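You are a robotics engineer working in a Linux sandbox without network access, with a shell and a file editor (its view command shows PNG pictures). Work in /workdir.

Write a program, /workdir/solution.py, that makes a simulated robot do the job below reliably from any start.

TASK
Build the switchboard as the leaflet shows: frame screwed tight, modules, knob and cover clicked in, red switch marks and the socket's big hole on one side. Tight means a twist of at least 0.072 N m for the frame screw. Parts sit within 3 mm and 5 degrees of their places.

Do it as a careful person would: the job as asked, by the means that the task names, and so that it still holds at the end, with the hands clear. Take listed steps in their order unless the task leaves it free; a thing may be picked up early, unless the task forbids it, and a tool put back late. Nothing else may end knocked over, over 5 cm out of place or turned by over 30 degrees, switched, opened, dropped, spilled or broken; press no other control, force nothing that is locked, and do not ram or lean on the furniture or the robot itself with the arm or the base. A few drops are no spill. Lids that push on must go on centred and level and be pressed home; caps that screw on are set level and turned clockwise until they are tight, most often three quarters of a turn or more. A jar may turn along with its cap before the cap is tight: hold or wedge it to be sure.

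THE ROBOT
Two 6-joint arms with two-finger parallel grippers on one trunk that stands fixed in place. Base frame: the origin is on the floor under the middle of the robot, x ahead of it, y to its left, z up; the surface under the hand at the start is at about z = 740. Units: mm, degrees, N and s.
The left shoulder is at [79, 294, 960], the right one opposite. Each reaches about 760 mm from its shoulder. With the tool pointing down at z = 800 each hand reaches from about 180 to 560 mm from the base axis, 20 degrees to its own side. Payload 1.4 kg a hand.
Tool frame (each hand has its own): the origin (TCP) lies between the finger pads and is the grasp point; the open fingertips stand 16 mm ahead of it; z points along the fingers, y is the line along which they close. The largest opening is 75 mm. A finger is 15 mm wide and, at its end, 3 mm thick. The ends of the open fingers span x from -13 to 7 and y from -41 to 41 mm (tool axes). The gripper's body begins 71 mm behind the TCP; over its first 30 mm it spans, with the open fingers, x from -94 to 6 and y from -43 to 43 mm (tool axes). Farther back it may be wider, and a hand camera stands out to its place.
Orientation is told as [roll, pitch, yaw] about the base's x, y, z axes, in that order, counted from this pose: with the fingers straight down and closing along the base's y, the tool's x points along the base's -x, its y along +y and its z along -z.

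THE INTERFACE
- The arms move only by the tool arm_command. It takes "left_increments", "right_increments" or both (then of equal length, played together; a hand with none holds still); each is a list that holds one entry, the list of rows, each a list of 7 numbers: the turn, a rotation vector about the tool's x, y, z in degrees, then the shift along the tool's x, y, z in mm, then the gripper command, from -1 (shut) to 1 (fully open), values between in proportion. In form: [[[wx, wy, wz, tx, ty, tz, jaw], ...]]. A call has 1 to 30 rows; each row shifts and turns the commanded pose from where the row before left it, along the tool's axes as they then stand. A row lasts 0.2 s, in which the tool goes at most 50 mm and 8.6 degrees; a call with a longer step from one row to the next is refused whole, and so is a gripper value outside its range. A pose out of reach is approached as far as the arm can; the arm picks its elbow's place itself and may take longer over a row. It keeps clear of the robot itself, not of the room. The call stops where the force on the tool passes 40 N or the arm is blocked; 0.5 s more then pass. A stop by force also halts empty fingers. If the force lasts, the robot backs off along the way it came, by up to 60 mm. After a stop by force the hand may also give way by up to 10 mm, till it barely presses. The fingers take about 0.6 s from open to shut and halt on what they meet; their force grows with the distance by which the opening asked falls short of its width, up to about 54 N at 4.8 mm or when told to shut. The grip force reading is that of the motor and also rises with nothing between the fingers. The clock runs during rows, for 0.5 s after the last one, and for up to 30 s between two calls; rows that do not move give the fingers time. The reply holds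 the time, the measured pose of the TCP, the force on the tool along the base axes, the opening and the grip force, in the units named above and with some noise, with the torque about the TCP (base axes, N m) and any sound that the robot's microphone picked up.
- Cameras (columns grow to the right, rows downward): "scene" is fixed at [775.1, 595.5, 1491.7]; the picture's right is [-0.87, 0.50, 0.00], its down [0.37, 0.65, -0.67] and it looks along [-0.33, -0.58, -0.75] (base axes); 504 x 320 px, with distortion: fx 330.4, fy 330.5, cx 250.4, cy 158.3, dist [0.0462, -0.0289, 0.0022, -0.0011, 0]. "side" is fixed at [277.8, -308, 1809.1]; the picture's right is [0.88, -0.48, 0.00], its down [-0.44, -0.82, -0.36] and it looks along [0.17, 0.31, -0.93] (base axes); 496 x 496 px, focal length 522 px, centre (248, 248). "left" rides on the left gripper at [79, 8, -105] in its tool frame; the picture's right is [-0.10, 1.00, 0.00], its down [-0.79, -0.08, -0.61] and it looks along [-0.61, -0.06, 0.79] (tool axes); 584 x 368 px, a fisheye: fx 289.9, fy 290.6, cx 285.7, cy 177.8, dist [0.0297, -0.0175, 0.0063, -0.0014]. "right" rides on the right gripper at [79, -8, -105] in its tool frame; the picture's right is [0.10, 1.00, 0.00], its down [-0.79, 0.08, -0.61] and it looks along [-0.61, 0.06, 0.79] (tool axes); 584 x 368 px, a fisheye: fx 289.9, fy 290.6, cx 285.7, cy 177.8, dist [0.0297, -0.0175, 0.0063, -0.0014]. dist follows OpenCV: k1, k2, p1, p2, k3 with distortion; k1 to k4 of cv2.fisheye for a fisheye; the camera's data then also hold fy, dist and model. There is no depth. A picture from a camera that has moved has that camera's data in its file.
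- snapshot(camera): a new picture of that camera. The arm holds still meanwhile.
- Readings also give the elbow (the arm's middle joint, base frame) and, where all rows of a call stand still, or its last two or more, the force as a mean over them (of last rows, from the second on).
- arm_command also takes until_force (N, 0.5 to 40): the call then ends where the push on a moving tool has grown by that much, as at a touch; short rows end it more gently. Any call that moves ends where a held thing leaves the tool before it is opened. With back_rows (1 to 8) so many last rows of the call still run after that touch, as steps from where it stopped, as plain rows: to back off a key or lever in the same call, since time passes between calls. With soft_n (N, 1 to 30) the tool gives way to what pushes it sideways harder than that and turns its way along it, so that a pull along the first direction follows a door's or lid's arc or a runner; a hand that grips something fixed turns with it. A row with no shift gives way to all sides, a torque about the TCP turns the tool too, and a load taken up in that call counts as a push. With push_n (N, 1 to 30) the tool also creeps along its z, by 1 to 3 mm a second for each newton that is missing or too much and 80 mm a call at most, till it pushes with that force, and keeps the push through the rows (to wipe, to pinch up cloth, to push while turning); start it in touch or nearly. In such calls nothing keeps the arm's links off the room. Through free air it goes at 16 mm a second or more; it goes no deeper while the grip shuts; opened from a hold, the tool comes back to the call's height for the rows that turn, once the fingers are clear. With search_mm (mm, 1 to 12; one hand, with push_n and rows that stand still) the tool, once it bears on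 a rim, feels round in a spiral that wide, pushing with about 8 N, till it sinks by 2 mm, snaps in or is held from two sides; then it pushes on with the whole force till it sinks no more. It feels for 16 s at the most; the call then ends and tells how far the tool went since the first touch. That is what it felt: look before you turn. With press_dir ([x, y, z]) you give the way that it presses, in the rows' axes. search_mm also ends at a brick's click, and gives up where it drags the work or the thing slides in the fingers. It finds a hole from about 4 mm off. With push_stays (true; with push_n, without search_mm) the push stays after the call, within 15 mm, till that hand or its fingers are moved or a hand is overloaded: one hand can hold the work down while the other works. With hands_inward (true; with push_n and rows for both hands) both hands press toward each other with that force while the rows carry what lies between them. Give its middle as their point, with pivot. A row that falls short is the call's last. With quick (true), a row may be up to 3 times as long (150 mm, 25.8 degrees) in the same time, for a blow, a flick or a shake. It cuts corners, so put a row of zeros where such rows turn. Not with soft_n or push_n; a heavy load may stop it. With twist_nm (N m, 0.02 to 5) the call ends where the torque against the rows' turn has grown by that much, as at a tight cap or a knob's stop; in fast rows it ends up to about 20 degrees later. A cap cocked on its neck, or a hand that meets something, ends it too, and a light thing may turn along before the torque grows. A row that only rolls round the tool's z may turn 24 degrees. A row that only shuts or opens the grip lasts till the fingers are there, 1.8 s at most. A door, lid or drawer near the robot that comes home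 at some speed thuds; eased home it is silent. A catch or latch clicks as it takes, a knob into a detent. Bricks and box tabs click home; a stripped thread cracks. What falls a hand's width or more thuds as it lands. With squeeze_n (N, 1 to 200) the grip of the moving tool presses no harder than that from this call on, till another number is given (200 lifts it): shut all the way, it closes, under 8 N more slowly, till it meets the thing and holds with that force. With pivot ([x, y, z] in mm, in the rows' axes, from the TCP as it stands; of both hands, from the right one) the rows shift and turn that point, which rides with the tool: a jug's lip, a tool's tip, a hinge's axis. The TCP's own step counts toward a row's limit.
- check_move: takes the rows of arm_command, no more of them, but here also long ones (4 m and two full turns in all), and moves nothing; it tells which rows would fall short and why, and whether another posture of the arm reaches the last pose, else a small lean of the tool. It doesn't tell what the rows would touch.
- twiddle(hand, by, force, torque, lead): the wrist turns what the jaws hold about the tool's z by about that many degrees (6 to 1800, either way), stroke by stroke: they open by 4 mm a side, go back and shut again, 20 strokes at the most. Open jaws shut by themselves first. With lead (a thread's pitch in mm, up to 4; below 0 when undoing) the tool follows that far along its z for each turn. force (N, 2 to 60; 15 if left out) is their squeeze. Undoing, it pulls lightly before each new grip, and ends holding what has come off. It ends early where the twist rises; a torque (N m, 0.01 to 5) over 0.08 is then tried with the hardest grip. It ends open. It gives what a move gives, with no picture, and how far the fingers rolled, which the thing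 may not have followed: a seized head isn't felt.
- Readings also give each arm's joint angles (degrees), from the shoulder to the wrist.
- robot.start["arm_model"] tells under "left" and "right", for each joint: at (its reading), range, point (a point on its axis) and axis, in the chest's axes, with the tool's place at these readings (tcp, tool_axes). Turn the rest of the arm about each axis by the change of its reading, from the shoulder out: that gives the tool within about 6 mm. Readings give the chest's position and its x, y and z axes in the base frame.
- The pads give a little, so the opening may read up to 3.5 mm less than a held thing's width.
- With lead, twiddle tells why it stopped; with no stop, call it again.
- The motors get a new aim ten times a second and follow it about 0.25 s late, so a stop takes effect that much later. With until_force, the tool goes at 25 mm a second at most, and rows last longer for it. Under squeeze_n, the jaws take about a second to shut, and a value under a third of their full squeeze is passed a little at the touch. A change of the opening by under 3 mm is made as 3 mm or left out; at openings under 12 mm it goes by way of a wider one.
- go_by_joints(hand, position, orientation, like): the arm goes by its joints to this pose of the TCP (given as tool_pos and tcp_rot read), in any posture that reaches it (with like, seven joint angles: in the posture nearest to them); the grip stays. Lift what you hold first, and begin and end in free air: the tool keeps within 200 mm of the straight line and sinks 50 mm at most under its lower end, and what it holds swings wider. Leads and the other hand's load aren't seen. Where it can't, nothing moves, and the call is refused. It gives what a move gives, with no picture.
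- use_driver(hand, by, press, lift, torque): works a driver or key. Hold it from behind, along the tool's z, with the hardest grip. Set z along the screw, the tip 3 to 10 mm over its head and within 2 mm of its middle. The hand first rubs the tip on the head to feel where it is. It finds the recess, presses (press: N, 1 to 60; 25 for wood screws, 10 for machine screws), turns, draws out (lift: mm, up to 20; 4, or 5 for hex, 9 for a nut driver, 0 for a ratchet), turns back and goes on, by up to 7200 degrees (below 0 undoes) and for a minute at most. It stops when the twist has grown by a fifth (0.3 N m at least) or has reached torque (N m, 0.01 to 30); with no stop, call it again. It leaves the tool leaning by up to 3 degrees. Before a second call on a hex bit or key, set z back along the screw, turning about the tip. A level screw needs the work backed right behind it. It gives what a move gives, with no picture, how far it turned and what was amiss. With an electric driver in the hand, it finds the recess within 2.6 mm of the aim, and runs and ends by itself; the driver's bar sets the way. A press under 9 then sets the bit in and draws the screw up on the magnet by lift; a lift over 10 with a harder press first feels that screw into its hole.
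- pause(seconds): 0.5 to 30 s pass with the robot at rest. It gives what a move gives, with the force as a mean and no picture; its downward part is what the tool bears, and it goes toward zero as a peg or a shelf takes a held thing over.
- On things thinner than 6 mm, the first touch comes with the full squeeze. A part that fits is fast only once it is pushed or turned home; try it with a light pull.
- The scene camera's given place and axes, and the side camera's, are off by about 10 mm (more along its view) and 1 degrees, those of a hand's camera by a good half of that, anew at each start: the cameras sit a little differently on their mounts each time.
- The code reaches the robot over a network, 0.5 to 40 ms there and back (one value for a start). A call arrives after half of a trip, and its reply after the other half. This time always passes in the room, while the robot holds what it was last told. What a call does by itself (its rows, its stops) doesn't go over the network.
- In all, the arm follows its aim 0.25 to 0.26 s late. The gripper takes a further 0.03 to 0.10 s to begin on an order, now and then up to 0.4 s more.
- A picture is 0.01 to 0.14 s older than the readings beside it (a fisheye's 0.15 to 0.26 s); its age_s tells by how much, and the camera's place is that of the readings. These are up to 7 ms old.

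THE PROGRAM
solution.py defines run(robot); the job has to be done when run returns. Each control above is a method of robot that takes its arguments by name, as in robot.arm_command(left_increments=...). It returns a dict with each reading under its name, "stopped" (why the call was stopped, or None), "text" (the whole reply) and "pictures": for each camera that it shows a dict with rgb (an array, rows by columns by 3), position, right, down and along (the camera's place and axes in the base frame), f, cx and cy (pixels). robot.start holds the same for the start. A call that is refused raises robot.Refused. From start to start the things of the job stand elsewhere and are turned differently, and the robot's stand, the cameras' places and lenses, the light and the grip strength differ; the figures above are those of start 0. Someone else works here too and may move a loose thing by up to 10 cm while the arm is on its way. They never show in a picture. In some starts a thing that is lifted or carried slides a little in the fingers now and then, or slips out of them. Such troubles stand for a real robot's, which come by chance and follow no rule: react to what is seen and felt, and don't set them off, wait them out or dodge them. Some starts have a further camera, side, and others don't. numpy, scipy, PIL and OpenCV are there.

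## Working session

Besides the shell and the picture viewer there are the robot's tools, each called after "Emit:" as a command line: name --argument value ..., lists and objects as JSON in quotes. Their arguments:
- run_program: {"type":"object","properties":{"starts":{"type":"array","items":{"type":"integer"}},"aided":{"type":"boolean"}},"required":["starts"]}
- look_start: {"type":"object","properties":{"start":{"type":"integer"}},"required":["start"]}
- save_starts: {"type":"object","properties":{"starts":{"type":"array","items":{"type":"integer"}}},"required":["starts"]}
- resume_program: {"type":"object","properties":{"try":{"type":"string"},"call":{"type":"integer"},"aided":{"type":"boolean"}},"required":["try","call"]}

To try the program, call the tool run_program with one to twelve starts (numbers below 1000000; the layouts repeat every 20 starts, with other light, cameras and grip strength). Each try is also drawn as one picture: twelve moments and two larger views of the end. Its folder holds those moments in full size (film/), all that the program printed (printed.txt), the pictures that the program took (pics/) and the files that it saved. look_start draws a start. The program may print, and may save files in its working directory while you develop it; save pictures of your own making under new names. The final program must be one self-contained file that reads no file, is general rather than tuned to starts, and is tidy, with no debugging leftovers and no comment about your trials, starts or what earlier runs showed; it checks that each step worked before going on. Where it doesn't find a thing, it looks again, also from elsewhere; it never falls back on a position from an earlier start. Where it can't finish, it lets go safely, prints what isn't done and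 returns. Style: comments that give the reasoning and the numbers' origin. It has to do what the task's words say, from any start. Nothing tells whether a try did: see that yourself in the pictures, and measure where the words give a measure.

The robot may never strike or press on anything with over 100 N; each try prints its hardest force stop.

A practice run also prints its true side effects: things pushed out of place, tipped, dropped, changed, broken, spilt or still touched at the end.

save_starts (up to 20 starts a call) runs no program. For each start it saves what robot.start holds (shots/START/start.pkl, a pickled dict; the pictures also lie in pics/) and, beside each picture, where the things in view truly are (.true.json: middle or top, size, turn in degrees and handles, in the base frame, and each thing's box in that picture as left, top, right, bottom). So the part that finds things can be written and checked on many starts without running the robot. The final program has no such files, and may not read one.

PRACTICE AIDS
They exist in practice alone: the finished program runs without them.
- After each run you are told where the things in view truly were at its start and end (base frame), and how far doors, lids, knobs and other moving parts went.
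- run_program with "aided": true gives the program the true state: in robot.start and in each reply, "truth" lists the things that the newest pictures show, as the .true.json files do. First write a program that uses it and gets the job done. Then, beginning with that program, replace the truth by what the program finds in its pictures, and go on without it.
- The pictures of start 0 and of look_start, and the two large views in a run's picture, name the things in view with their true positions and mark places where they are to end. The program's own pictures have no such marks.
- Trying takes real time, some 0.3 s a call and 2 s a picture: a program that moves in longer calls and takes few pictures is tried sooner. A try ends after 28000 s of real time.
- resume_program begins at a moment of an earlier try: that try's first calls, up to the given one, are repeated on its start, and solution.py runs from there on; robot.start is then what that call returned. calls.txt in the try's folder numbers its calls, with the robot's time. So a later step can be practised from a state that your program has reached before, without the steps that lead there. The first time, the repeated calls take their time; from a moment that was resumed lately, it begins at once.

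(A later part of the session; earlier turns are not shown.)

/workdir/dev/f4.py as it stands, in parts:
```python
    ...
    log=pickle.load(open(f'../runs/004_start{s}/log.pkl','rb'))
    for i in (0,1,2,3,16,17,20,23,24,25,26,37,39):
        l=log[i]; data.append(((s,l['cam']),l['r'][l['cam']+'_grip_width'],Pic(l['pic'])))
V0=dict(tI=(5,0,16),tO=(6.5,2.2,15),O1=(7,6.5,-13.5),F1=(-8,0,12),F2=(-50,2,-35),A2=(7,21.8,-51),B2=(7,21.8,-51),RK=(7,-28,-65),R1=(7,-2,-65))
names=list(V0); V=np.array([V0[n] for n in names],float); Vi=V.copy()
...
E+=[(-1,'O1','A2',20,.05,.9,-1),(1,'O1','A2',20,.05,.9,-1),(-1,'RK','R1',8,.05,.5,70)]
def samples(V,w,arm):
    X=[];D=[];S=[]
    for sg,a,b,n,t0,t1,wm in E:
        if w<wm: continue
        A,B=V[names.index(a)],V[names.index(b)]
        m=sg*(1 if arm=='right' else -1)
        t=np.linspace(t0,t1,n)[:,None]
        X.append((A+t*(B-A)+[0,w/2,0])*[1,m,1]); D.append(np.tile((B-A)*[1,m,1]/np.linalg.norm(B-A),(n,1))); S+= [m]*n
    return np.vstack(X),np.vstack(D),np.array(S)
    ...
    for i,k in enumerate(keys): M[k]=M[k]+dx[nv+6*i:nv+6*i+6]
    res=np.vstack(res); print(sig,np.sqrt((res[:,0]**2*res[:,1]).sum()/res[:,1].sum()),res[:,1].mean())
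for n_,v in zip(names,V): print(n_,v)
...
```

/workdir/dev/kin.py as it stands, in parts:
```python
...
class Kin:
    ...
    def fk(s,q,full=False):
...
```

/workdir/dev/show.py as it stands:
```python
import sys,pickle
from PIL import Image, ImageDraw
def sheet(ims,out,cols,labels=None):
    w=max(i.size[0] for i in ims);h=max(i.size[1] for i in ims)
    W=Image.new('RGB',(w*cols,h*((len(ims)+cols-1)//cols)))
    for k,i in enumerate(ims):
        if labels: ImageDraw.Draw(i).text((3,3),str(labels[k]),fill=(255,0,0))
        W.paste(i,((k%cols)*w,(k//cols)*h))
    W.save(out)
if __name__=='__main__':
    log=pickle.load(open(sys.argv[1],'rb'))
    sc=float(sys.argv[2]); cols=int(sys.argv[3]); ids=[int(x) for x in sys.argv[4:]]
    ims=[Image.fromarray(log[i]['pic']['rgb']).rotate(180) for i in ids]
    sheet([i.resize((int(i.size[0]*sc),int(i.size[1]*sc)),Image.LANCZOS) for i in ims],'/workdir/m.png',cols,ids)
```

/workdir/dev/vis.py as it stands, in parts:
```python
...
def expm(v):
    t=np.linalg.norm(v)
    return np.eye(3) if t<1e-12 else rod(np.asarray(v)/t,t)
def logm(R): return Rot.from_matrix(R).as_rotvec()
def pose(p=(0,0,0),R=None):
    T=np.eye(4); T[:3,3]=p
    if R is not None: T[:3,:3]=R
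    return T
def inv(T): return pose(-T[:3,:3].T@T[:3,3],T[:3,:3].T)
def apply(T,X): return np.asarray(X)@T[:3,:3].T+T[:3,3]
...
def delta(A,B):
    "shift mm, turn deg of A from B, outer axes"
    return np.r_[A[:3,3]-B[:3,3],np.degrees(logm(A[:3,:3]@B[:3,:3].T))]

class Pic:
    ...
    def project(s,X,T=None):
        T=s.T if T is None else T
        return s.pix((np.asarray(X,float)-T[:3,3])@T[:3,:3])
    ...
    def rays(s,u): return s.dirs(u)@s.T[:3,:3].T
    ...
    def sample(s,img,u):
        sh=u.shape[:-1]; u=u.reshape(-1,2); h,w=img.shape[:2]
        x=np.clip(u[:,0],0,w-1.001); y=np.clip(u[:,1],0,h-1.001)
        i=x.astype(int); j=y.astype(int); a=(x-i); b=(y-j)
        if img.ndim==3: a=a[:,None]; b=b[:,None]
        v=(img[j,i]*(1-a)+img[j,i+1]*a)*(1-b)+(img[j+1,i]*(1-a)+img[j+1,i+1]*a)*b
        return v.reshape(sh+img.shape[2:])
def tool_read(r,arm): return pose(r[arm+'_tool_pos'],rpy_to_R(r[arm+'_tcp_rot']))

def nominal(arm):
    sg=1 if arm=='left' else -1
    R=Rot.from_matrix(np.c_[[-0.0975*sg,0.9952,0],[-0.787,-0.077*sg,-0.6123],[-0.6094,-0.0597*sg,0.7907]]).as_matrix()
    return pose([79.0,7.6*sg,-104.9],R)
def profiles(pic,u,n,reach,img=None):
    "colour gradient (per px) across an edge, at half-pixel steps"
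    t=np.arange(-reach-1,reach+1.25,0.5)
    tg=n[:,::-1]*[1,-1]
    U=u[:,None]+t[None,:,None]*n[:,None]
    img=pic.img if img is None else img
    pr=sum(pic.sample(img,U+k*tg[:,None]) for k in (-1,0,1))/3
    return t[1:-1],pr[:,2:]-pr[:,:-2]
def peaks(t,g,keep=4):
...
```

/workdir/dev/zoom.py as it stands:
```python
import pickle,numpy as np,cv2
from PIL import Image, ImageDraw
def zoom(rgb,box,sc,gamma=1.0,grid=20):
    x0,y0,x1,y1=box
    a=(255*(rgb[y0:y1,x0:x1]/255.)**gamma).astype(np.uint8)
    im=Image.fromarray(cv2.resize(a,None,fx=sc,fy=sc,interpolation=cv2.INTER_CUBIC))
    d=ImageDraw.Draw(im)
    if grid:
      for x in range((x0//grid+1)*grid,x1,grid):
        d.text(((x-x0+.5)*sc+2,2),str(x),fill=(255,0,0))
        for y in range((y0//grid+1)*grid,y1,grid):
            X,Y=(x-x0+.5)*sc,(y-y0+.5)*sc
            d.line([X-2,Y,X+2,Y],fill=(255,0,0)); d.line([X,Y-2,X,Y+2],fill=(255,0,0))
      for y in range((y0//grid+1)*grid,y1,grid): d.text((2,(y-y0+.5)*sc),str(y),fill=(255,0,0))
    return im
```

View /workdir/m.png

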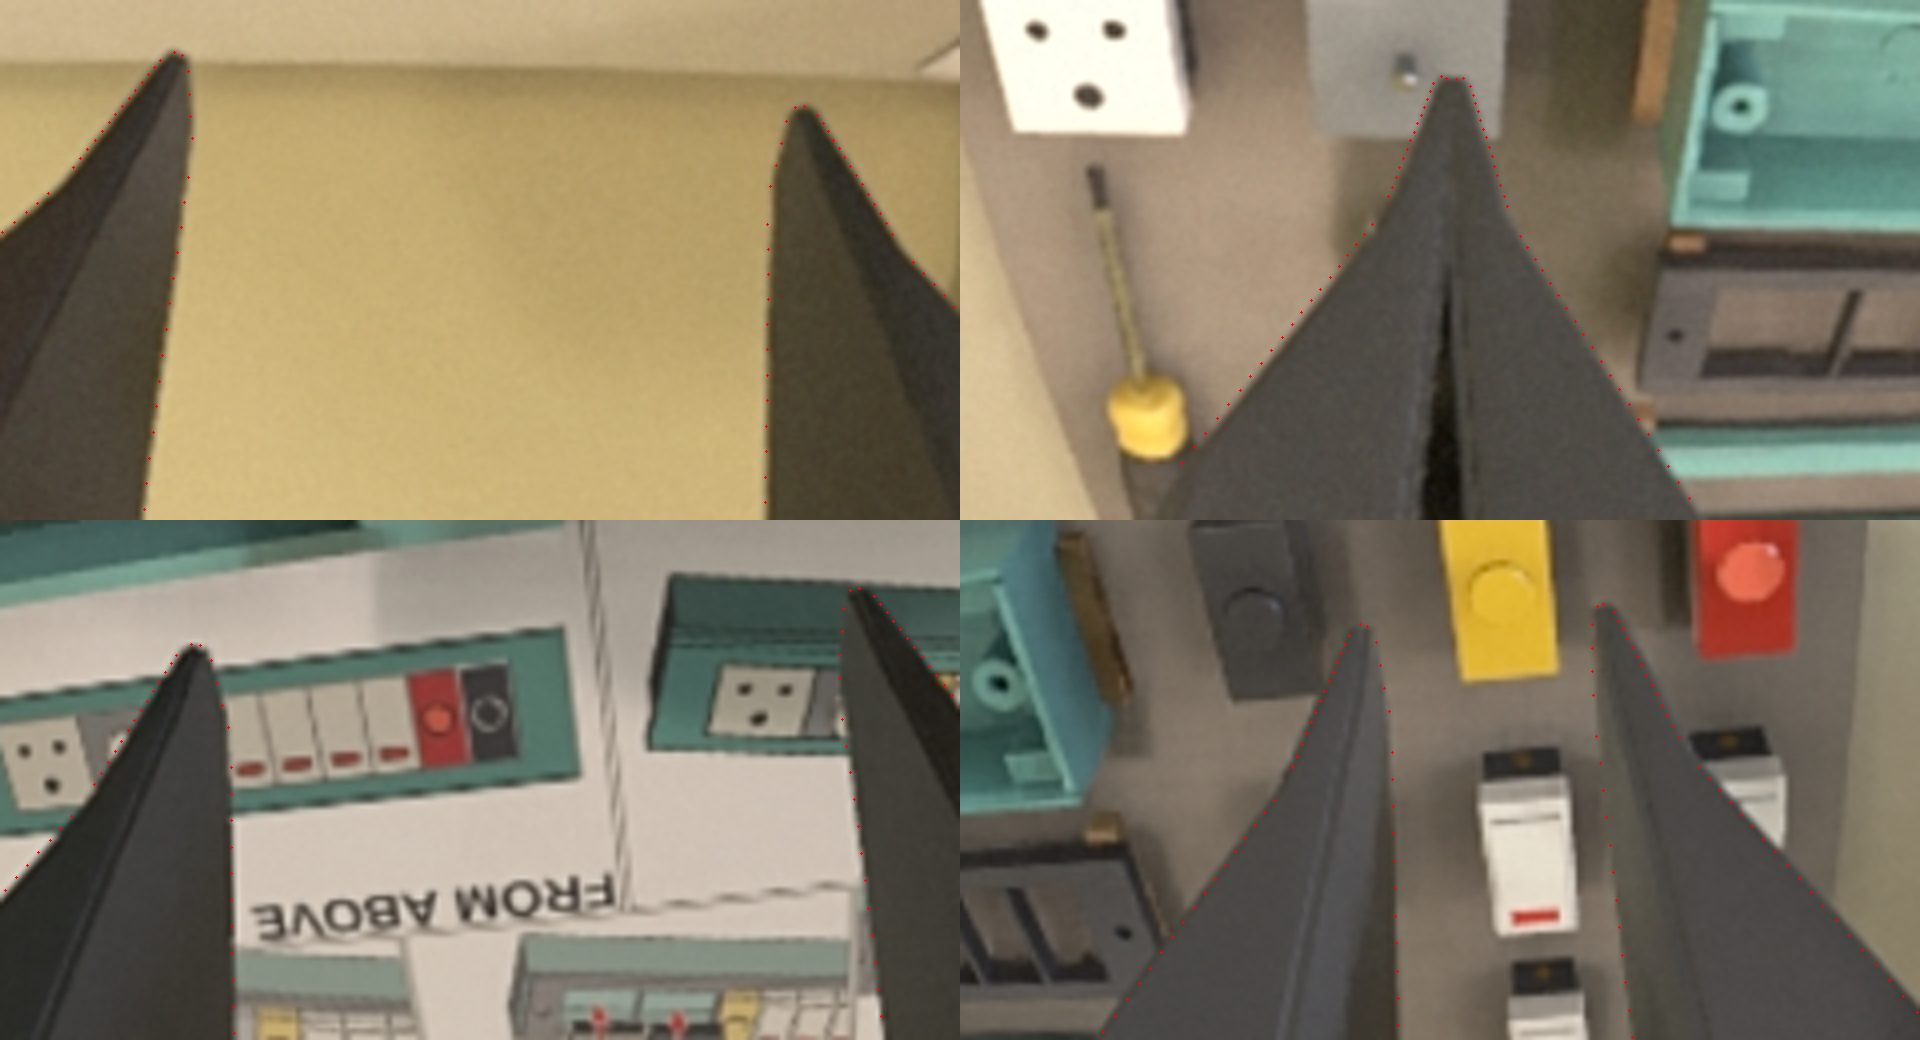

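```bash
cd /workdir/dev && python3 - <<'E'
s=open('f4.py').read()
s=s.replace("B2=(7,21.8,-51)","B2=(7,21.8,-51),B1=(7,6.5,-13.5),G2=(-50,2,-35),tB=(6.5,2.2,15)")
a=s.index("E=[(sg"); b=s.index("def samples")
s=s[:a]+"""E=[(-1,'F2','F1',20,.0,.95,20),(1,'G2','F1',20,.0,.95,20),(-1,'F1','tI',4,.15,.85,20),(1,'F1','tI',4,.15,.85,20),(-1,'tI','tO',2,.3,.7,-1),(1,'tI','tB',2,.3,.7,-1),
(-1,'tO','O1',14,.08,.9,-1),(1,'tB','B1',14,.08,.9,-1),(-1,'O1','A2',20,.05,.9,-1),(1,'B1','B2',20,.05,.9,-1),(-1,'RK','R1',8,.05,.5,70)]
"""+s[b:]
s=s.replace("(0,1,2,3,16,17,20,23,24,25,26,37,39)","(0,1,2,4,16,17,20,23,24,25,27,37,39)")
s=s.replace("res=np.vstack(res);","""if it==15: print([ (k,round(w),round(float(np.sqrt((r[:,0]**2*r[:,1]).sum()/r[:,1].sum())),2)) for (k,w,P),r in list(zip(data,res))[38:53]])
    res=np.vstack(res);""")
open('f4.py','w').write(s)
E
python3 f4.py | tail -22
```

```text
[((19, 'left'), 75, 0.21), ((19, 'right'), 75, 0.24), ((0, 'right'), 75, 0.29), ((0, 'right'), 50, 0.32), ((0, 'right'), 25, 0.35), ((0, 'right'), 75, 0.25), ((0, 'right'), 75, 0.19), ((0, 'right'), 75, 0.18), ((0, 'right'), 75, 0.18), ((0, 'left'), 75, 0.32), ((0, 'left'), 50, 0.32), ((0, 'left'), 25, 0.3), ((0, 'left'), 75, 0.28), ((0, 'left'), 75, 0.29), ((0, 'left'), 75, 0.26)]
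0.7 0.27551724278840256 0.8014504065866895
tI [ 4.58  0.56 17.01]
tO [ 6.69  2.52 15.02]
O1 [  6.6    7.46 -12.16]
F1 [-6.93 -0.35 12.74]
F2 [-50.03   2.26 -34.95]
A2 [  6.45  23.57 -50.25]
B2 [  6.66  23.24 -50.41]
B1 [  6.52   7.47 -12.06]
G2 [-49.58   2.06 -35.35]
tB [ 7.11  2.23 14.22]
RK [  7.17 -27.98 -64.31]
R1 [  7.81  -2.01 -64.64]
[-0.03 -0.16 -0.27 -0.02 -0.   -0.05] [4.56 2.73 5.92 0.28 0.35 0.33]
[(0, 'left'), (0, 'right'), (1, 'left'), (1, 'right'), (2, 'left'), (2, 'right')]
[[-0.08 -1.84  9.55  0.12 -0.45  0.31]
 [ 2.06  2.98  1.    0.52 -0.14  0.13]
 [-1.16  0.08 -2.77  0.3   0.65 -0.33]
 [ 0.52 -0.23 -2.87  0.19  0.14 -0.03]
 [ 1.62 -1.98 -4.72 -0.18  0.04 -0.01]
 [-3.86  2.01  2.21 -0.44  0.03 -0.06]]
```

```bash
cd /workdir/dev && cat > fit.py <<'E'
from vis import *
from scipy.spatial import ConvexHull

COLOURS=dict(table=(170,162,135),board=(122,110,102),teal=(85,165,152),dark=(66,64,68),white=(225,220,212),grey=(152,150,154),
             red=(200,48,40),yellow=(228,182,45),wood=(190,135,80),hole=(20,20,22),steel=(150,145,135),core=(45,45,52),hand=(60,60,64))
MAT=list(COLOURS); RGB=np.array([COLOURS[m] for m in MAT],float)
MIX=np.array([[.35,.45,.2],[1,-1,0],[.4,.4,-.8]],np.float32)

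class Shape:
    def __init__(s,boxes=(),cyls=(),step=1.5):
        "boxes: (mat, cx, cy, sx, sy, z0, z1); cyls: (mat, cx, cy, diameter, z0, z1)"
        b=np.array([x[1:7] for x in boxes],float).reshape(-1,6)
        s.lo=np.c_[b[:,:2]-b[:,2:4]/2,b[:,4]]; s.hi=np.c_[b[:,:2]+b[:,2:4]/2,b[:,5]]
        s.cyl=np.array([x[1:] for x in cyls],float).reshape(-1,5); s.cyl[:,2]/=2
        s.mat=np.array([MAT.index(x[0]) for x in list(boxes)+list(cyls)])
        c=s.cyl
        s.min=np.vstack([s.lo,np.c_[c[:,:2]-c[:,2:3],c[:,3]]]).min(0); s.max=np.vstack([s.hi,np.c_[c[:,:2]+c[:,2:3],c[:,4]]]).max(0)
        X=[];D=[];ID=[]; I=np.eye(3)
        for k,(lo,hi) in enumerate(zip(s.lo,s.hi)):
            for a in range(3):
                n=int((hi[a]-lo[a]-1)/step)
                if n<1: continue
                i,j=(a+1)%3,(a+2)%3
                for si in (0,1):
                    for sj in (0,1):
                        P=np.zeros((n,3)); P[:,a]=lo[a]+0.5+(np.arange(n)+.5)/n*(hi[a]-lo[a]-1)
                        P[:,i]=(lo,hi)[si][i]; P[:,j]=(lo,hi)[sj][j]
                        ni,nj=(2*si-1)*I[i]*.05,(2*sj-1)*I[j]*.05
                        m1,m2,m3=s.inside(P+ni-nj),s.inside(P-ni+nj),s.inside(P+ni+nj)
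                        flat=(m3<0)&(((m1==s.mat[k])&(m2<0))|((m2==s.mat[k])&(m1<0)))
                        keep=~flat&~((m1>=0)&(m2>=0)&(m3>=0))
                        X.append(P[keep]); D.append(np.tile(I[a],(keep.sum(),1))); ID+=[k*12+a*4+si*2+sj]*keep.sum()
        for k,(x,y,r,z0,z1) in enumerate(c):
            t=np.linspace(0,2*np.pi,max(12,int(2*np.pi*r/step)),endpoint=False)
            for m,z in enumerate((z1,z0) if z1-z0>0.5 else (z1,)):
                X.append(np.c_[x+r*np.cos(t),y+r*np.sin(t),0*t+z]); D.append(np.c_[-np.sin(t),np.cos(t),0*t]); ID+=[1000+k*4+m]*len(t)
        s.X=np.vstack(X); s.D=np.vstack(D); s.ID=np.array(ID); s.step=step
    def inside(s,P):
        c=s.cyl
        a=((P[:,None]>s.lo)&(P[:,None]<s.hi)).all(2)
        b=(np.linalg.norm(P[:,None,:2]-c[:,:2],axis=2)<c[:,2])&(P[:,2:]>c[:,3])&(P[:,2:]<c[:,4])
        m=np.c_[a,b]
        return np.where(m.any(1),s.mat[m.argmax(1)],-1)
    def edges(s,eye):
        X=[s.X];D=[s.D];ID=[s.ID]
        for k,(x,y,r,z0,z1) in enumerate(s.cyl):
            v=eye[:2]-[x,y]; d=np.linalg.norm(v); z=np.arange(z0+0.7,z1-0.5,s.step)
            if d>r and len(z):
                for sg in (-1,1):
                    a=np.arctan2(v[1],v[0])+sg*np.arccos(r/d)
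                    X.append(np.c_[0*z+x+r*np.cos(a),0*z+y+r*np.sin(a),z]); D.append(np.tile([0,0,1.],(len(z),1))); ID.append(np.full(len(z),1002+k*4))
        return np.vstack(X),np.vstack(D),np.concatenate(ID)
    def hit(s,o,d):
        "distance, material, face (0 x,1 y,2 z,3 round)"
        n=len(d); dist=np.full(n,np.inf); mat=np.zeros(n,int); face=np.zeros(n,int)
        d=np.where(np.abs(d)<1e-9,1e-9,d); di=1/d
        a,b=(s.min-o)*di,(s.max-o)*di
        far=np.maximum(a,b).min(1)
        k=np.flatnonzero((np.minimum(a,b).max(1)<=far)&(far>0))
        if not len(k): return dist,mat,face
        d,di=d[k],di[k]
        a,b=(s.lo-o)*di[:,None],(s.hi-o)*di[:,None]
        nr=np.minimum(a,b); t=nr.max(2); F=nr.argmax(2)
        t=np.where((t<=np.maximum(a,b).min(2))&(t>0),t,np.inf)
        if len(s.cyl):
            c=s.cyl; e=o[:2]-c[:,:2]
            A=(d[:,:2]**2).sum(1)[:,None]; B=d[:,:2]@e.T; disc=B*B-A*((e*e).sum(1)-c[:,2]**2)
            rt=np.sqrt(np.maximum(disc,0)); t0,t1=(-B-rt)/A,(-B+rt)/A
            za,zb=(c[:,3]-o[2])*di[:,2:],(c[:,4]-o[2])*di[:,2:]
            zn=np.minimum(za,zb); tc=np.maximum(t0,zn)
            tc=np.where((disc>0)&(tc<=np.minimum(t1,np.maximum(za,zb)))&(tc>0),tc,np.inf)
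            t=np.c_[t,tc]; F=np.c_[F,np.where(zn>t0,2,3)]
        j=t.argmin(1); r=np.arange(len(k))
        dist[k]=t[r,j]; mat[k]=s.mat[j]; face[k]=F[r,j]
        return dist,mat,face

class Body:
    def __init__(s,name,shape,T): s.name,s.shape,s.T=name,shape,T

FINGER=ConvexHull([(x,y,z) for x,y,z in [(8,-.8,17.5),(8,3.6,16.5),(-8.5,-.8,14),(-8.5,3.6,14),(8,8.8,-12),(8,-.8,-12),(-30,8.8,-12),(-30,-.8,-12)]]).equations
FINGER2=ConvexHull([(8,8.8,-12),(8,-.8,-12),(-30,8.8,-12),(-30,-.8,-12),(8,25,-50),(8,27,-72),(8,-.8,-72),(-84,1,-72),(-84,27,-72),(-64,25,-50)]).equations
PALM=ConvexHull([(x,y,z) for x in (9,-94) for y in (-52,52) for z in (-62.5,-100)]).equations
def hand_hit(T,w,o,d):
    o=apply(inv(T),o); d=d@T[:3,:3]; best=np.full(len(d),np.inf)
    for H,sg,off in ((FINGER,1,w/2),(FINGER,-1,w/2),(FINGER2,1,w/2),(FINGER2,-1,w/2),(PALM,1,0)):
        m=np.array([1,sg,1]); den=(d*m)@H[:,:3].T; t=-(H[:,:3]@(o*m-[0,off,0])+H[:,3])/np.where(np.abs(den)<1e-9,1e-9,den)
        t0=np.where(den<0,t,-np.inf).max(1); t1=np.where(den>0,t,np.inf).min(1)
        best=np.where((t0<=t1)&(t0>0),np.minimum(best,t0),best)
    return best
def cast(pic,scene,d):
    o=pic.T[:3,3]; n=len(d)
    dist=np.full(n,np.inf); mat=np.zeros(n,int); face=np.full(n,2); who=np.full(n,-1)
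    for i,b in enumerate(scene):
        t,m,f=b.shape.hit(apply(inv(b.T),o),d@b.T[:3,:3]); k=t<dist
        dist[k],mat[k],face[k],who[k]=t[k],m[k],f[k],i
    if getattr(pic,'mount',None) is not None:
        t=hand_hit(pic.T@inv(pic.mount),pic.width,o,d); k=t<dist
        dist[k],mat[k],who[k]=t[k],MAT.index('hand'),-2
    return dist,mat,face,who

class Edges:
    "the edge points of one body that one picture should show"
    def __init__(s,pic,body,scene,gap=2.5,most=700):
        s.pic,s.body=pic,body
        o=pic.T[:3,3]; X,D,ID=body.shape.edges(apply(inv(body.T),o))
        W=apply(body.T,X); u=pic.project(W); v=pic.project(W+0.1*D@body.T[:3,:3].T)-u
        ln=np.linalg.norm(v,axis=1)+1e-9
        ok=(u>4).all(1)&(u<[pic.w-5,pic.h-5]).all(1)&((W-o)@pic.T[:3,2]>10)
        if pic.model=='fisheye': ok&=np.linalg.norm(u-pic.c,axis=1)<295
        ok&=np.diff(np.floor(np.r_[0,np.cumsum(np.minimum(1,ln*10*body.shape.step/gap))]))>0
        k=np.flatnonzero(ok); d=W[k]-o; r=np.linalg.norm(d,axis=1)
        k=k[cast(pic,scene,d/r[:,None])[0]>r-0.4]
        if len(k)>most: k=k[np.linspace(0,len(k)-1,most).astype(int)]
        n=(v[k]/ln[k,None])[:,::-1]*[1,-1]; u=u[k]
        (da,ma,fa,wa),(db,mb,fb,wb)=[cast(pic,scene,pic.rays(u+sg*0.9*n)) for sg in (1,-1)]
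        ok=(wa!=-2)&(wb!=-2)&((ma!=mb)|(fa!=fb))
        shade=lambda m,f: RGB[m]*np.where(f==2,1,0.72)[:,None]
        want=(shade(ma,fa)-shade(mb,fb))@MIX.T; size=np.linalg.norm(want,axis=1)+1e-9
        s.signed=((ma!=mb)&(size>22)&(ma!=MAT.index('steel'))&(mb!=MAT.index('steel')))[ok]
        s.want=(want/size[:,None])[ok]
        s.X,s.ID,s.u,s.n=X[k][ok],ID[k][ok],u[ok],n[ok]
    def search(s,reach):
        t,g=profiles(s.pic,s.u,s.n,reach,s.pic.mix)
        g=np.where(s.signed[:,None],np.einsum('ntc,nc->nt',g,s.want),np.linalg.norm(g,axis=2))
        s.at,h=peaks(t,g)
        h=np.maximum(h-s.pic.grain,0)
        s.h=h/(h+4)
    def offsets(s): return ((s.pic.project(apply(s.body.T,s.X))-s.u)*s.n).sum(1)
    def match(s,sig):
        e=s.at-s.offsets()[:,None]; w=s.h*np.exp(-e*e/(2*sig*sig)); W=w.sum(1)
        return (w*e).sum(1)/(W+1e-12),W
    def jac(s):
        W=apply(s.body.T,s.X); u=s.pic.project(W)
        g=np.stack([((s.pic.project(W+0.01*e)-u)*s.n).sum(1) for e in np.eye(3)],1)/0.01
        out=[]
        for T,sg in ((s.body.T,1),(s.pic.T,-1)):
            gl=g@T[:3,:3]; out.append(sg*np.c_[gl,np.cross(apply(inv(T),W),gl)*np.pi/180])
        return out

def moved(T,v): return T@pose(v[:3],expm(np.radians(v[3:])))
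def local(T0,T):
    D=inv(T0)@T; return np.r_[D[:3,3],np.degrees(logm(D[:3,:3]))]
def solve(edges,free,sigs,noise=0.8):
    "free: list of (thing, prior pose, prior information 6x6)"
    n=6*len(free); slot={id(f[0]):6*i for i,f in enumerate(free)}
    for sig in sigs:
        H=np.zeros((n,n)); b=np.zeros(n)
        for i,(th,T0,L) in enumerate(free):
            k=slice(6*i,6*i+6); H[k,k]=L; b[k]=-L@local(T0,th.T)
        for e in edges:
            if not len(e.X): continue
            r,W=e.match(sig); W=W/(W+0.15)/max(noise,sig*0.7)**2
            J=np.zeros((len(r),n))
            for th,j in zip((e.body,e.pic),e.jac()):
                if id(th) in slot: J[:,slot[id(th)]:slot[id(th)]+6]=j
            H+=J.T@(J*W[:,None]); b+=J.T@(W*r)
        dx=np.linalg.solve(H,b)
        for i,f in enumerate(free): f[0].T=moved(f[0].T,dx[6*i:6*i+6])
    return H
def info(*sig): return np.diag(1/np.array(sig,float)**2)
def prep(P):
    P.mix=P.img@MIX.T
    d=np.linalg.norm(P.mix[::2,2::2]-P.mix[::2,:-2:2],axis=2)
    P.grain=0.5*float(np.median(d))
    return P
def rough(edges,thing,L,n=3000,blur=2.5,seed=0):
    "best few poses of thing out of random ones drawn from its prior"
    rng=np.random.default_rng(seed); C=np.linalg.cholesky(np.linalg.inv(L))
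    parts=[]
    for e in edges:
        k=np.flatnonzero(e.signed)
        if not len(k): continue
        k=k[::max(1,sum(x.signed.sum() for x in edges)//250)]
        J=e.jac()[0 if thing is e.body else 1][k]
        t=np.arange(-60,60.5); U=e.u[k,None]+t[:,None]*e.n[k,None]
        pr=np.einsum('ntc,nc->nt',e.pic.sample(cv2.GaussianBlur(e.pic.mix,(0,0),blur*0.6),U),e.want[k])
        b=int(round(blur)); g=np.tanh((np.roll(pr,-b,1)-np.roll(pr,b,1))/35); g[:,:b]=g[:,-b:]=0
        parts.append((J,g))
    J=np.vstack([p[0] for p in parts]); g=np.vstack([p[1] for p in parts]); r=np.arange(len(J))
    V=rng.standard_normal((n,6))@C.T
    for shrink in (0.35,0.2,0.12,0.07,0):
        sc=g[r,np.clip(np.rint(V@J.T)+60,0,120).astype(int)].mean(1)-0.003*np.einsum('ni,ij,nj->n',V,L,V)
        top=V[np.argsort(-sc)[:n//30]]
        V=np.repeat(top,30,0)+shrink*rng.standard_normal((30*len(top),6))@C.T; V[::30]=top
    return moved(thing.T,top[0]),sc.max()
def overlay(pic,edges,sc=2,box=None,gamma=0.8,sig=1.0):
    from PIL import Image,ImageDraw
    x0,y0,x1,y1=box or (0,0,pic.w,pic.h)
    a=(255*(pic.rgb[y0:y1,x0:x1]/255.)**gamma).astype(np.uint8)
    im=Image.fromarray(cv2.resize(a,None,fx=sc,fy=sc,interpolation=cv2.INTER_CUBIC)); d=ImageDraw.Draw(im)
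    for e in edges:
        if not len(e.X): continue
        W=e.match(sig)[1] if hasattr(e,'at') else np.ones(len(e.X))
        for (x,y),w in zip((pic.project(apply(e.body.T,e.X))-[x0,y0]+.5)*sc-.5,W):
            d.rectangle((x-.5,y-.5,x+.5,y+.5),fill=(0,0,255) if w>0.2 else (255,0,0))
    return im.rotate(180) if pic.model=='fisheye' else im
E
cat > parts.py <<'E'
from fit import *
def sym(f): return [f(a) for a in (-1,1)]
def sym2(f): return [f(a,b) for a in (-1,1) for b in (-1,1)]
HOLE=147.
CASE=Shape([('teal',0,0,72,324,0,3)]+sym(lambda a:('teal',a*34.5,0,3,324,0,40))+sym(lambda a:('teal',0,a*160.5,72,3,0,40))+sym2(lambda a,b:('teal',a*26,b*151,14,16,0,30)),
   sym(lambda a:('teal',0,a*HOLE,14,0,30))+sym(lambda a:('hole',0,a*HOLE,5,30,30.05)))
RIBS=[112.5-25*k for k in range(7)]+[-87.5]
FRAME=Shape(sym(lambda a:('dark',a*26.75,0,8.5,314,0,10))+sym(lambda a:('dark',0,a*146.5,62,21,0,10))+[('dark',0,y,46,3,0,10) for y in RIBS],sym(lambda a:('hole',0,a*HOLE,5.5,10,10.05)))
COVER=Shape(sym(lambda a:('teal',a*33,0,14,332,0,11))+sym(lambda a:('teal',0,a*152.25,80,27.5,0,11)))
def module(mat,w=24,boxes=(),cyls=()): return Shape([('core',0,0,44,w-3,0,21),(mat,0,0,50,w,21,31)]+list(boxes),cyls,1.0)
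SH=dict(case=CASE,frame=FRAME,cover=COVER,
 fuse=module('dark',cyls=[('dark',0,0,15,31,34)]),indicator=module('red',cyls=[('red',0,0,15,31,33)]),bell=module('yellow',cyls=[('yellow',0,0,15,31,34)]),
 switch=module('white',boxes=[('white',0,0,42,20,31,33.5),('red',15.5,0,6,13,33.5,33.6)]),
 dimmer=module('grey',49,cyls=[('steel',0,0,6,31,41)]),socket=module('white',49,cyls=[('hole',12,0,8,31,31.05)]+sym(lambda a:('hole',-9,a*10,6,31,31.05))),
 knob=Shape([],[('white',0,0,28,0,16)],1.0),screw=Shape([],[('steel',0,0,5,0,18),('steel',0,0,9,18,22)],0.7),
 board=Shape([('board',0,0,340,760,-8,0)],step=3))
def true_scene():
    L=[('board',570,-75,748),('case',470,-75,748),('frame',575,-75,758),('cover',680,-75,758),('fuse',460,145,748),('bell',460,205,748),('indicator',460,265,748),
       ('switch',550,145,748),('switch',550,205,748),('switch',550,265,748),('switch',640,205,748),('dimmer',460,-310,748),('socket',460,-395,748),('knob',545,-310,748),('screw',625,-305,748),('screw',625,-345,748)]
    return [Body(n,SH[n],pose(p)) for n,*p in L]
E
cat > c1.py <<'E'
from parts import *
import pickle,time,sys
from show import sheet
np.set_printoptions(precision=2,suppress=True,linewidth=200)
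V,M=pickle.load(open('fingers.pkl','rb'))
scene=true_scene(); out=[]
for s in (0,1,2):
  log=pickle.load(open(f'../runs/004_start{s}/log.pkl','rb'))
  for i,l in enumerate(log):
    t0=time.time(); a=l['cam']
    P=prep(Pic(l['pic'])); P.mount=M[(s,a)]; P.width=l['r'][a+'_grip_width']
    tool=P.read@inv(nominal(a)); P.T=T0=tool@P.mount
    L=info(7,7,7,2.5,2.5,2.5)
    use=[b for b in scene if not(s==1 and b.name=='knob')]
    for k in range(2):
        E=[Edges(P,b,scene,6) for b in use]
        P.T,sc=rough(E,P,L*(1+3*k))
    for reach,sigs in ((6,(3,2,2,1.5,1.5)),(3,(1.2,1,.8,.7,.7))):
        E=[Edges(P,b,scene) for b in use]
        for e in E: e.search(reach)
        H=solve(E,[(P,T0,L)],sigs)
    W=np.concatenate([e.match(.7)[1] for e in E])
    out.append((s,i,a,l['r'],P,tool,(W>.2).mean()))
    if s==0: print(s,i,a,delta(P.T@inv(P.mount),tool),'sc %.2f fit %.2f n %d t %.1f'%(sc,(W>.2).mean(),len(W),time.time()-t0))
    if s==0 and i in (6,13,34,20): P.im=overlay(P,E,1.6)
sheet([o[4].im for o in out if hasattr(o[4],'im')],'../m.png',2)
pickle.dump([(s,i,a,r,P.T,tool,q) for s,i,a,r,P,tool,q in out],open('cams.pkl','wb'))
E
time python3 c1.py
```

```text
0 0 right [-0.05  2.51  0.41  0.31 -4.24 -4.31] sc 0.67 fit 0.80 n 2499 t 0.4
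0 1 right [-0.06  2.63  0.19  0.3  -4.25 -4.26] sc 0.63 fit 0.78 n 2474 t 0.4
0 2 right [-0.05  2.49  0.03  0.31 -4.3  -4.26] sc 0.66 fit 0.78 n 2581 t 0.4
0 3 right [-0.22  2.5  -0.19  0.31 -4.37 -4.24] sc 0.51 fit 0.78 n 2674 t 0.4
0 4 right [-0.04  2.6   0.28  0.3  -4.23 -4.27] sc 0.65 fit 0.80 n 2490 t 0.4
0 5 right [-0.01  3.01  0.56  0.8  -3.81 -4.29] sc 0.64 fit 0.73 n 2625 t 0.4
0 6 right [ 0.48  2.87  0.99  0.87 -3.62 -4.28] sc 0.62 fit 0.73 n 2460 t 0.4
0 7 right [-2.39  3.64  0.51  1.07 -3.63 -4.32] sc 0.59 fit 0.82 n 1743 t 0.5
0 8 right [-4.54  2.72  1.82  1.12 -3.7  -4.38] sc 0.65 fit 0.72 n 1517 t 0.4
0 9 right [ 2.82  1.4   1.94  0.35 -3.96 -4.04] sc 0.57 fit 0.64 n 2022 t 0.3
0 10 right [-0.73  5.5   0.29  1.29 -3.44 -4.38] sc 0.60 fit 0.73 n 2610 t 0.4
0 11 right [-1.92  7.96  1.82  2.27 -3.14 -4.05] sc 0.54 fit 0.73 n 2702 t 0.4
0 12 right [-4.98  9.17  3.43  3.86 -2.75 -3.69] sc 0.61 fit 0.74 n 3013 t 0.4
0 13 right [-2.82  5.63  5.05  3.26 -3.36 -3.57] sc 0.45 fit 0.68 n 1889 t 0.3
0 14 right [-1.25  3.51  5.23  2.2  -3.65 -3.83] sc 0.54 fit 0.68 n 1858 t 0.3
0 15 right [-2.4   4.4   8.8   3.22 -3.44 -3.03] sc 0.49 fit 0.68 n 1588 t 0.3
0 16 right [-4.47  3.54 10.56  3.41 -3.93 -2.7 ] sc 0.64 fit 0.67 n 860 t 0.2
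0 17 right [-2.94 -1.38 11.67  3.25 -3.11 -1.71] sc 0.63 fit 0.61 n 741 t 0.2
0 18 right [-1.54  0.01  8.38  2.15 -3.67 -3.53] sc 0.55 fit 0.73 n 986 t 0.3
0 19 right [-0.02  0.57  3.56  1.03 -3.83 -4.06] sc 0.62 fit 0.76 n 1754 t 0.4
0 20 right [-2.08  1.69 11.63  2.46 -3.7  -2.76] sc 0.57 fit 0.82 n 1666 t 0.5
0 21 right [ 0.32 -0.18  1.28  0.19 -3.94 -4.26] sc 0.62 fit 0.76 n 2295 t 0.5
0 22 right [-3.72 -0.13  3.18  0.5  -3.86 -4.28] sc 0.64 fit 0.80 n 1112 t 0.4
0 23 left [ 0.36  6.38  0.    0.13  3.9  -0.58] sc 0.64 fit 0.84 n 2364 t 0.5
0 24 left [-0.13  6.4  -0.39  0.15  3.79 -0.59] sc 0.65 fit 0.83 n 2386 t 0.5
0 25 left [-0.64  6.34 -0.63  0.22  3.68 -0.6 ] sc 0.64 fit 0.83 n 2475 t 0.5
0 26 left [-1.24  6.06 -0.71  0.31  3.56 -0.6 ] sc 0.65 fit 0.83 n 2569 t 0.5
0 27 left [-0.08  6.15 -0.14  0.17  4.01 -0.63] sc 0.65 fit 0.83 n 2365 t 0.5
0 28 left [ 0.17  3.69  0.1  -0.06  4.12 -0.76] sc 0.60 fit 0.83 n 2539 t 0.5
0 29 left [-0.56 10.46 -0.89  1.22  4.   -0.66] sc 0.57 fit 0.81 n 2834 t 0.5
0 30 left [ 0.02 12.02 -1.55  1.57  3.93 -0.46] sc 0.60 fit 0.77 n 1742 t 0.5
0 31 left [ 0.92 12.3  -3.92  1.78  3.91 -0.36] sc 0.50 fit 0.72 n 1913 t 0.4
0 32 left [-0.   12.91 -9.08  2.22  3.88 -1.03] sc 0.55 fit 0.69 n 3024 t 0.5
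0 33 left [  1.56  16.21 -10.4    3.21   3.24  -1.11] sc 0.50 fit 0.69 n 2408 t 0.5
0 34 left [-0.51  8.62 -8.73  1.3   4.43 -1.05] sc 0.57 fit 0.79 n 2745 t 0.5
0 35 left [-1.39  3.86 -9.21  0.46  4.44 -0.84] sc 0.58 fit 0.78 n 2317 t 0.4
0 36 left [ -1.63   1.87 -11.32   0.37   4.57  -1.11] sc 0.62 fit 0.73 n 1117 t 0.4
0 37 left [  0.14   4.94 -14.01   1.18   4.48  -1.02] sc 0.55 fit 0.69 n 2113 t 0.4
0 38 left [ -0.2    9.84 -11.38   1.74   4.24  -1.05] sc 0.46 fit 0.69 n 2316 t 0.4
0 39 left [ -0.41 -18.17 -17.55   0.23   5.87  -3.03] sc 0.40 fit 0.42 n 935 t 0.3
0 40 right [-3.18  5.44  3.94  2.54 -3.19 -4.12] sc 0.59 fit 0.65 n 2695 t 0.5
real	0m53.868s
user	1m22.134s
sys	0m0.725s
```

View /workdir/m.png

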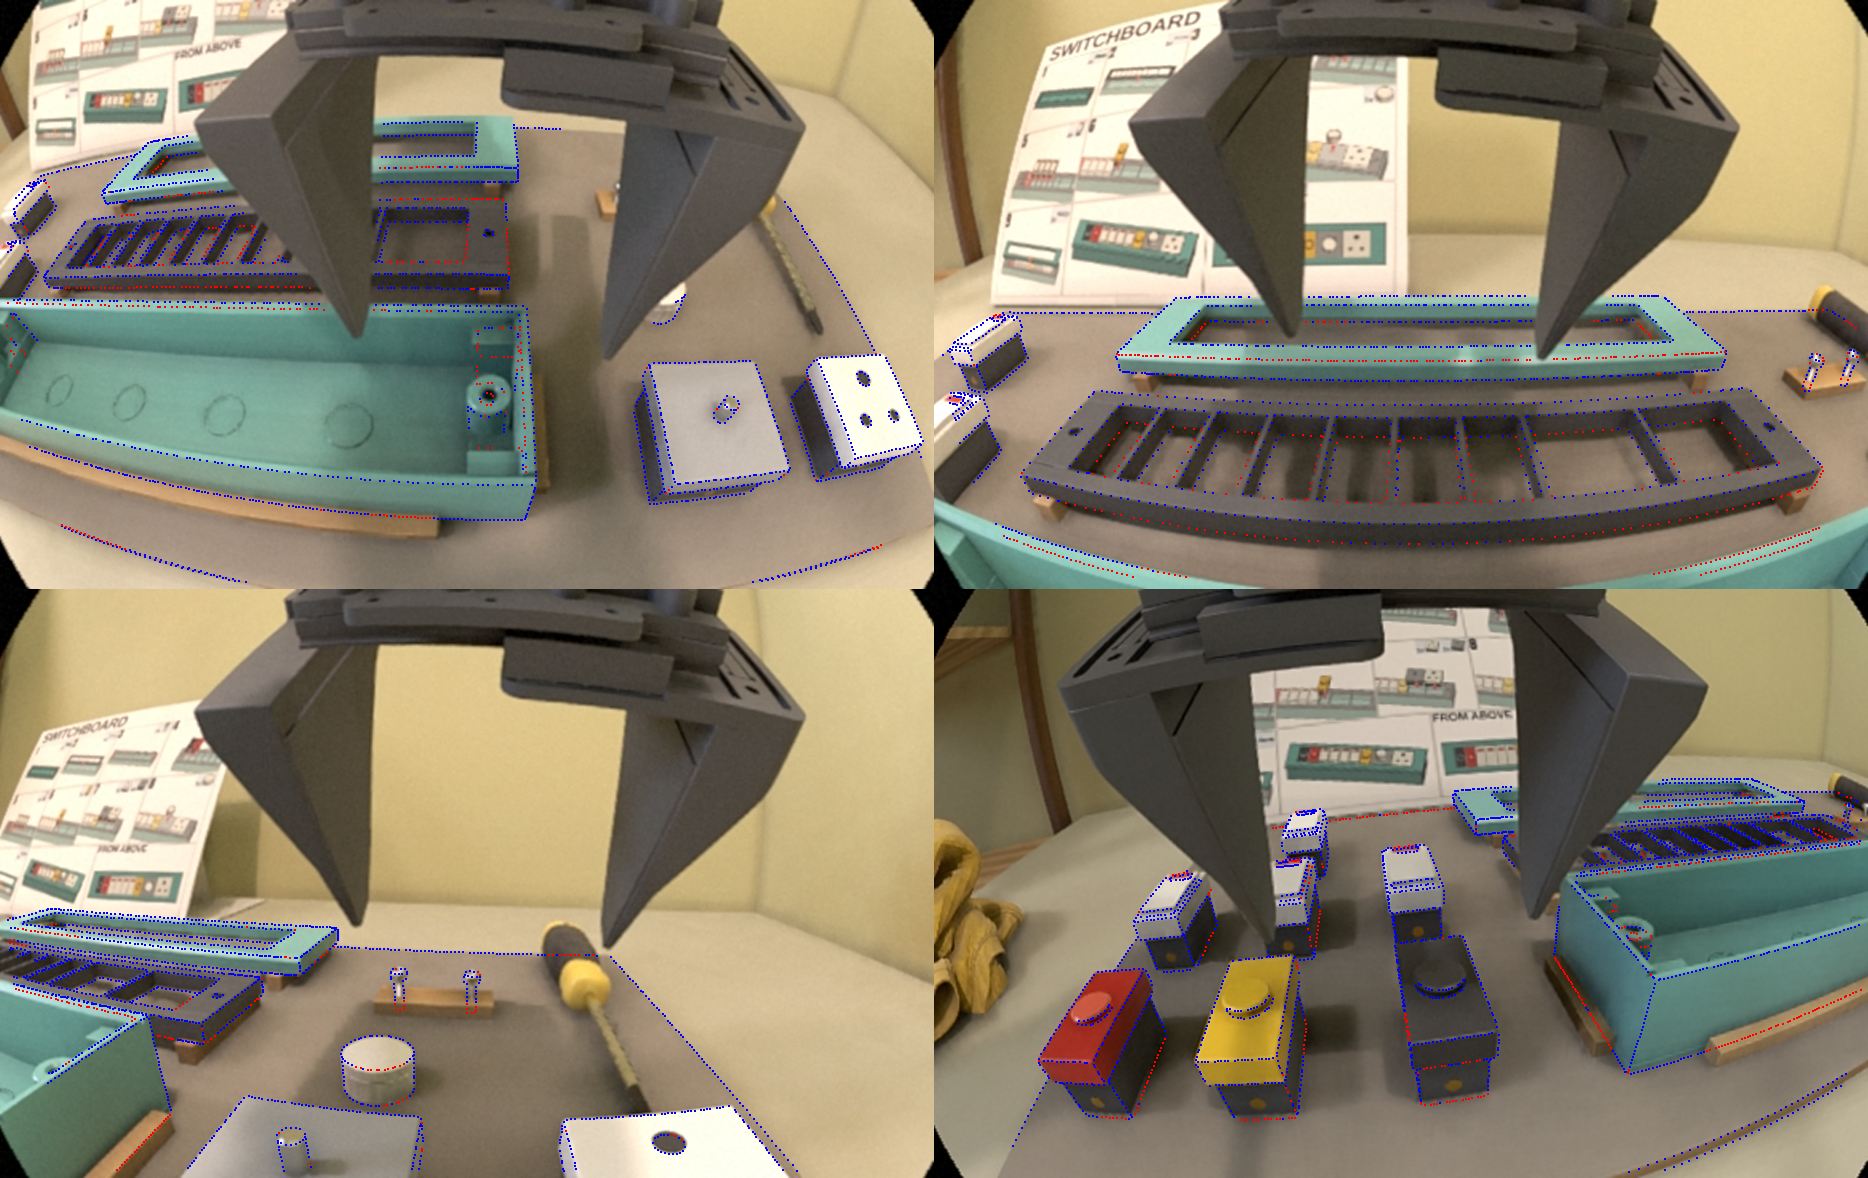

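```bash
cd /workdir/dev && cat > e1.py <<'E'
from vis import *
from kin import Kin,J
import pickle
np.set_printoptions(precision=2,suppress=True,linewidth=200)
V,M=pickle.load(open('fingers.pkl','rb'))
C=pickle.load(open('cams.pkl','rb'))
for s in range(3):
  st=pickle.load(open(f'../shots/{s}/start.pkl','rb'))
  for a in ('left','right'):
    K=Kin(st,a); A=[];y=[];ids=[];A2=[]; d2=[]
    for ss,i,aa,r,T,tool,q in C:
        if ss!=s or aa!=a or q<0.55 or i in (1,2,3,24,25,26): continue
        qq=np.array(r[a+'_joint angles'])[J]
        p,R,Jm=K.jac(qq); Jm=Jm.copy(); Jm[:3]*=np.pi/180
        d=delta(T@inv(M[(s,a)]),tool); y.append(d); ids.append(i)
        d2.append(delta(tool,tool_read(r,a)))
        Tl=np.block([[R,np.zeros((3,3))],[np.zeros((3,3)),R]])
        b=p-[60,300 if a=='left' else -300,920]
        B=np.eye(6); B[:3,3:]=-np.array([[0,-b[2],b[1]],[b[2],0,-b[0]],[-b[1],b[0],0]])*np.pi/180
        _,_,P,Ax=K.fk(qq,True)
        grav=np.array([np.cross(p-P[j],[0,0,-1])@Ax[j] for j in range(6)])/400
        A.append(np.c_[Jm,Tl,B,(Jm*grav)[:,1:4]])
    A=np.array(A);y=np.array(y); w=np.array([1,1,1,4,4,4.])
    for name,sg in (('joints',[3]*6+[1e-3]*15),('all',[3]*6+[2,2,2,1,1,1]+[3,3,3,.5,.5,.5]+[1]*3)):
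        Aw=(A*w[:,None]).reshape(-1,A.shape[2]); x=np.linalg.solve(Aw.T@Aw/.5**2+np.diag(1/np.array(sg)**2),Aw.T@(y*w).ravel()/.5**2)
        res=y-A@x
        print(s,a,name,x[:6] if name=='joints' else x,'rms',np.sqrt((res**2).mean(0)))
    if s==0 and a=='right':
        for i,r_ in zip(ids,res): print('   ',i,r_)
    print('   cam-tool read',np.mean(d2,0),np.std(d2,0))
E
python3 e1.py
```

```text
0 left joints [-1.07  3.12 -4.59  5.39 -1.06 -1.66] rms [2.75 3.83 1.71 0.32 0.3  0.18]
0 left all [ 0.38  0.97  0.27  4.09 -0.89 -0.15  0.16 -0.19 -0.22  0.03 -0.14  0.05 18.09  6.52 -2.15 -0.18 -0.86 -0.01  0.14 -0.51  1.74] rms [0.37 0.77 0.24 0.08 0.08 0.12]
   cam-tool read [-0.23  0.25  0.55  0.    0.02 -0.01] [0.19 0.16 0.2  0.03 0.03 0.04]
0 right joints [-0.01 -3.54  5.58 -5.45 -0.21  4.11] rms [3.69 2.42 2.94 0.2  0.46 0.31]
0 right all [  0.02  -0.43   1.1   -3.58  -0.59   3.83  -0.38  -0.06  -2.28  -0.08  -0.04   0.44 -13.57  -2.91  -1.95  -0.32  -0.99   0.     0.71  -1.17   1.23] rms [0.52 0.91 0.31 0.13 0.17 0.24]
    0 [ 0.2   0.63 -0.14 -0.03 -0.1  -0.06]
    4 [ 0.2   0.71 -0.31 -0.05 -0.09 -0.02]
    5 [-0.01 -0.48  0.06 -0.01  0.01 -0.04]
    6 [ 0.41 -0.46  0.33  0.02  0.17 -0.04]
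    7 [ 0.04  0.05  0.11  0.07  0.03 -0.06]
    8 [-0.56  0.57 -0.37 -0.02 -0.19 -0.13]
    9 [ 0.41  0.71 -0.54 -0.18 -0.06  0.21]
    10 [-0.02 -0.07  0.28 -0.07  0.08 -0.14]
    11 [ 0.1   0.88  0.27 -0.04  0.11  0.04]
    12 [-0.09  0.1   0.54  0.08 -0.04 -0.08]
    13 [-0.3  -0.61 -0.07  0.05 -0.12 -0.01]
    14 [-0.57 -0.08 -0.15 -0.06 -0.03 -0.05]
    15 [ 0.17  1.05 -0.17  0.05 -0.    0.08]
    16 [-1.08  0.84  0.18  0.04 -0.41 -0.  ]
    17 [ 0.11 -2.16  0.39  0.35  0.5   0.98]
    18 [-0.28 -0.7  -0.51 -0.1  -0.02 -0.18]
    19 [-0.56 -0.44 -0.43 -0.04  0.   -0.  ]
    20 [ 0.86  1.56  0.42 -0.13  0.08  0.09]
    21 [-0.19 -0.16 -0.1   0.12  0.06 -0.01]
    22 [-0.56  0.04  0.06  0.01 -0.1  -0.02]
    40 [ 1.35 -2.07  0.1  -0.35 -0.2  -0.25]
   cam-tool read [-0.25 -1.42 -0.62  0.01  0.02  0.  ] [0.14 0.18 0.16 0.03 0.03 0.04]
1 left joints [-0.56 -1.12  2.34 -2.05 -0.86  2.79] rms [1.59 1.27 1.61 0.18 0.31 0.22]
1 left all [-0.3  -0.29  1.78 -1.22 -1.59  2.97 -0.53 -0.44 -2.77 -0.23 -0.22 -0.25 -0.3   4.77 -4.67  0.14 -1.26  0.01  0.69 -1.31  1.07] rms [0.5  0.82 0.31 0.07 0.19 0.1 ]
   cam-tool read [-0.12 -0.15  0.73 -0.03  0.06 -0.02] [0.22 0.16 0.18 0.03 0.03 0.02]
1 right joints [ 0.15  2.   -3.09  3.55  1.3  -0.43] rms [1.66 2.25 1.56 0.22 0.23 0.17]
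1 right all [ 0.31 -0.25 -0.39  3.5   0.9  -0.13 -0.46  0.21 -1.12  0.11 -0.09 -0.05  9.36 -0.8  -7.57 -0.29 -0.55  0.01  0.4  -0.31  0.9 ] rms [0.76 0.68 0.38 0.1  0.14 0.13]
   cam-tool read [ 1.35  0.44 -0.9  -0.03  0.06 -0.02] [0.18 0.14 0.17 0.03 0.03 0.03]
2 left joints [-0.08 -0.47  1.23 -1.11 -0.16 -0.17] rms [0.77 1.12 1.24 0.17 0.26 0.21]
2 left all [ 0.   -0.55  1.69 -0.82 -0.55  0.1  -0.54 -0.37 -2.79 -0.02 -0.2   0.06  1.71  1.44 -3.89  0.05 -0.92  0.    0.7  -0.9   0.46] rms [0.44 0.86 0.32 0.1  0.22 0.15]
   cam-tool read [ 0.12  0.26  0.94 -0.06  0.   -0.01] [0.21 0.17 0.16 0.03 0.04 0.03]
2 right joints [ 0.24 -2.06  3.21 -3.43  0.38 -2.65] rms [1.78 1.49 2.09 0.22 0.36 0.17]
2 right all [-0.11 -0.39  1.31 -3.01  0.02 -2.67 -0.16 -0.17 -2.04  0.13 -0.04 -0.26 -7.19  1.18  1.03 -0.09 -0.7  -0.    0.66 -0.71  0.32] rms [0.42 0.62 0.38 0.12 0.23 0.15]
   cam-tool read [-1.3   0.91 -0.76 -0.05 -0.01 -0.01] [0.23 0.15 0.15 0.03 0.03 0.03]
```

```bash
cd /workdir/dev && cat > z1.py <<'E'
from parts import *
from PIL import Image
import pickle
from show import sheet
C=pickle.load(open('cams.pkl','rb'))
logs={s:pickle.load(open(f'../runs/004_start{s}/log.pkl','rb')) for s in range(3)}
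def crop(s,i,X,half=40,size=460):
    c=[c for c in C if c[0]==s and c[1]==i][0]; P=Pic(logs[s][i]['pic']); P.T=c[4]
    u=P.project(np.array(X,float)); 
    a=cv2.getRectSubPix(P.rgb,(2*half,2*half),tuple(u)); a=(255*(a/255.)**.8).astype(np.uint8)
    return Image.fromarray(cv2.resize(a,(size,size),interpolation=cv2.INTER_CUBIC)).rotate(180)
L=[(0,17,(625,-305,762),30),(1,17,(625,-345,762),30),(0,20,(545,-310,756),30),(0,20,(460,-310,785),30),
   (0,7,(470,-222,778),60),(0,8,(470,-222,778),70),(1,12,(470,72,778),60),(1,16,(650,-225,763),70),
   (1,39,(650,70,763),70),(1,37,(640,205,765),40),(1,34,(460,205,765),60),(1,13,(575,-110,763),60)]
sheet([crop(*l) for l in L],'../m.png',4)
E
python3 z1.py
```

```text
(no output)
```

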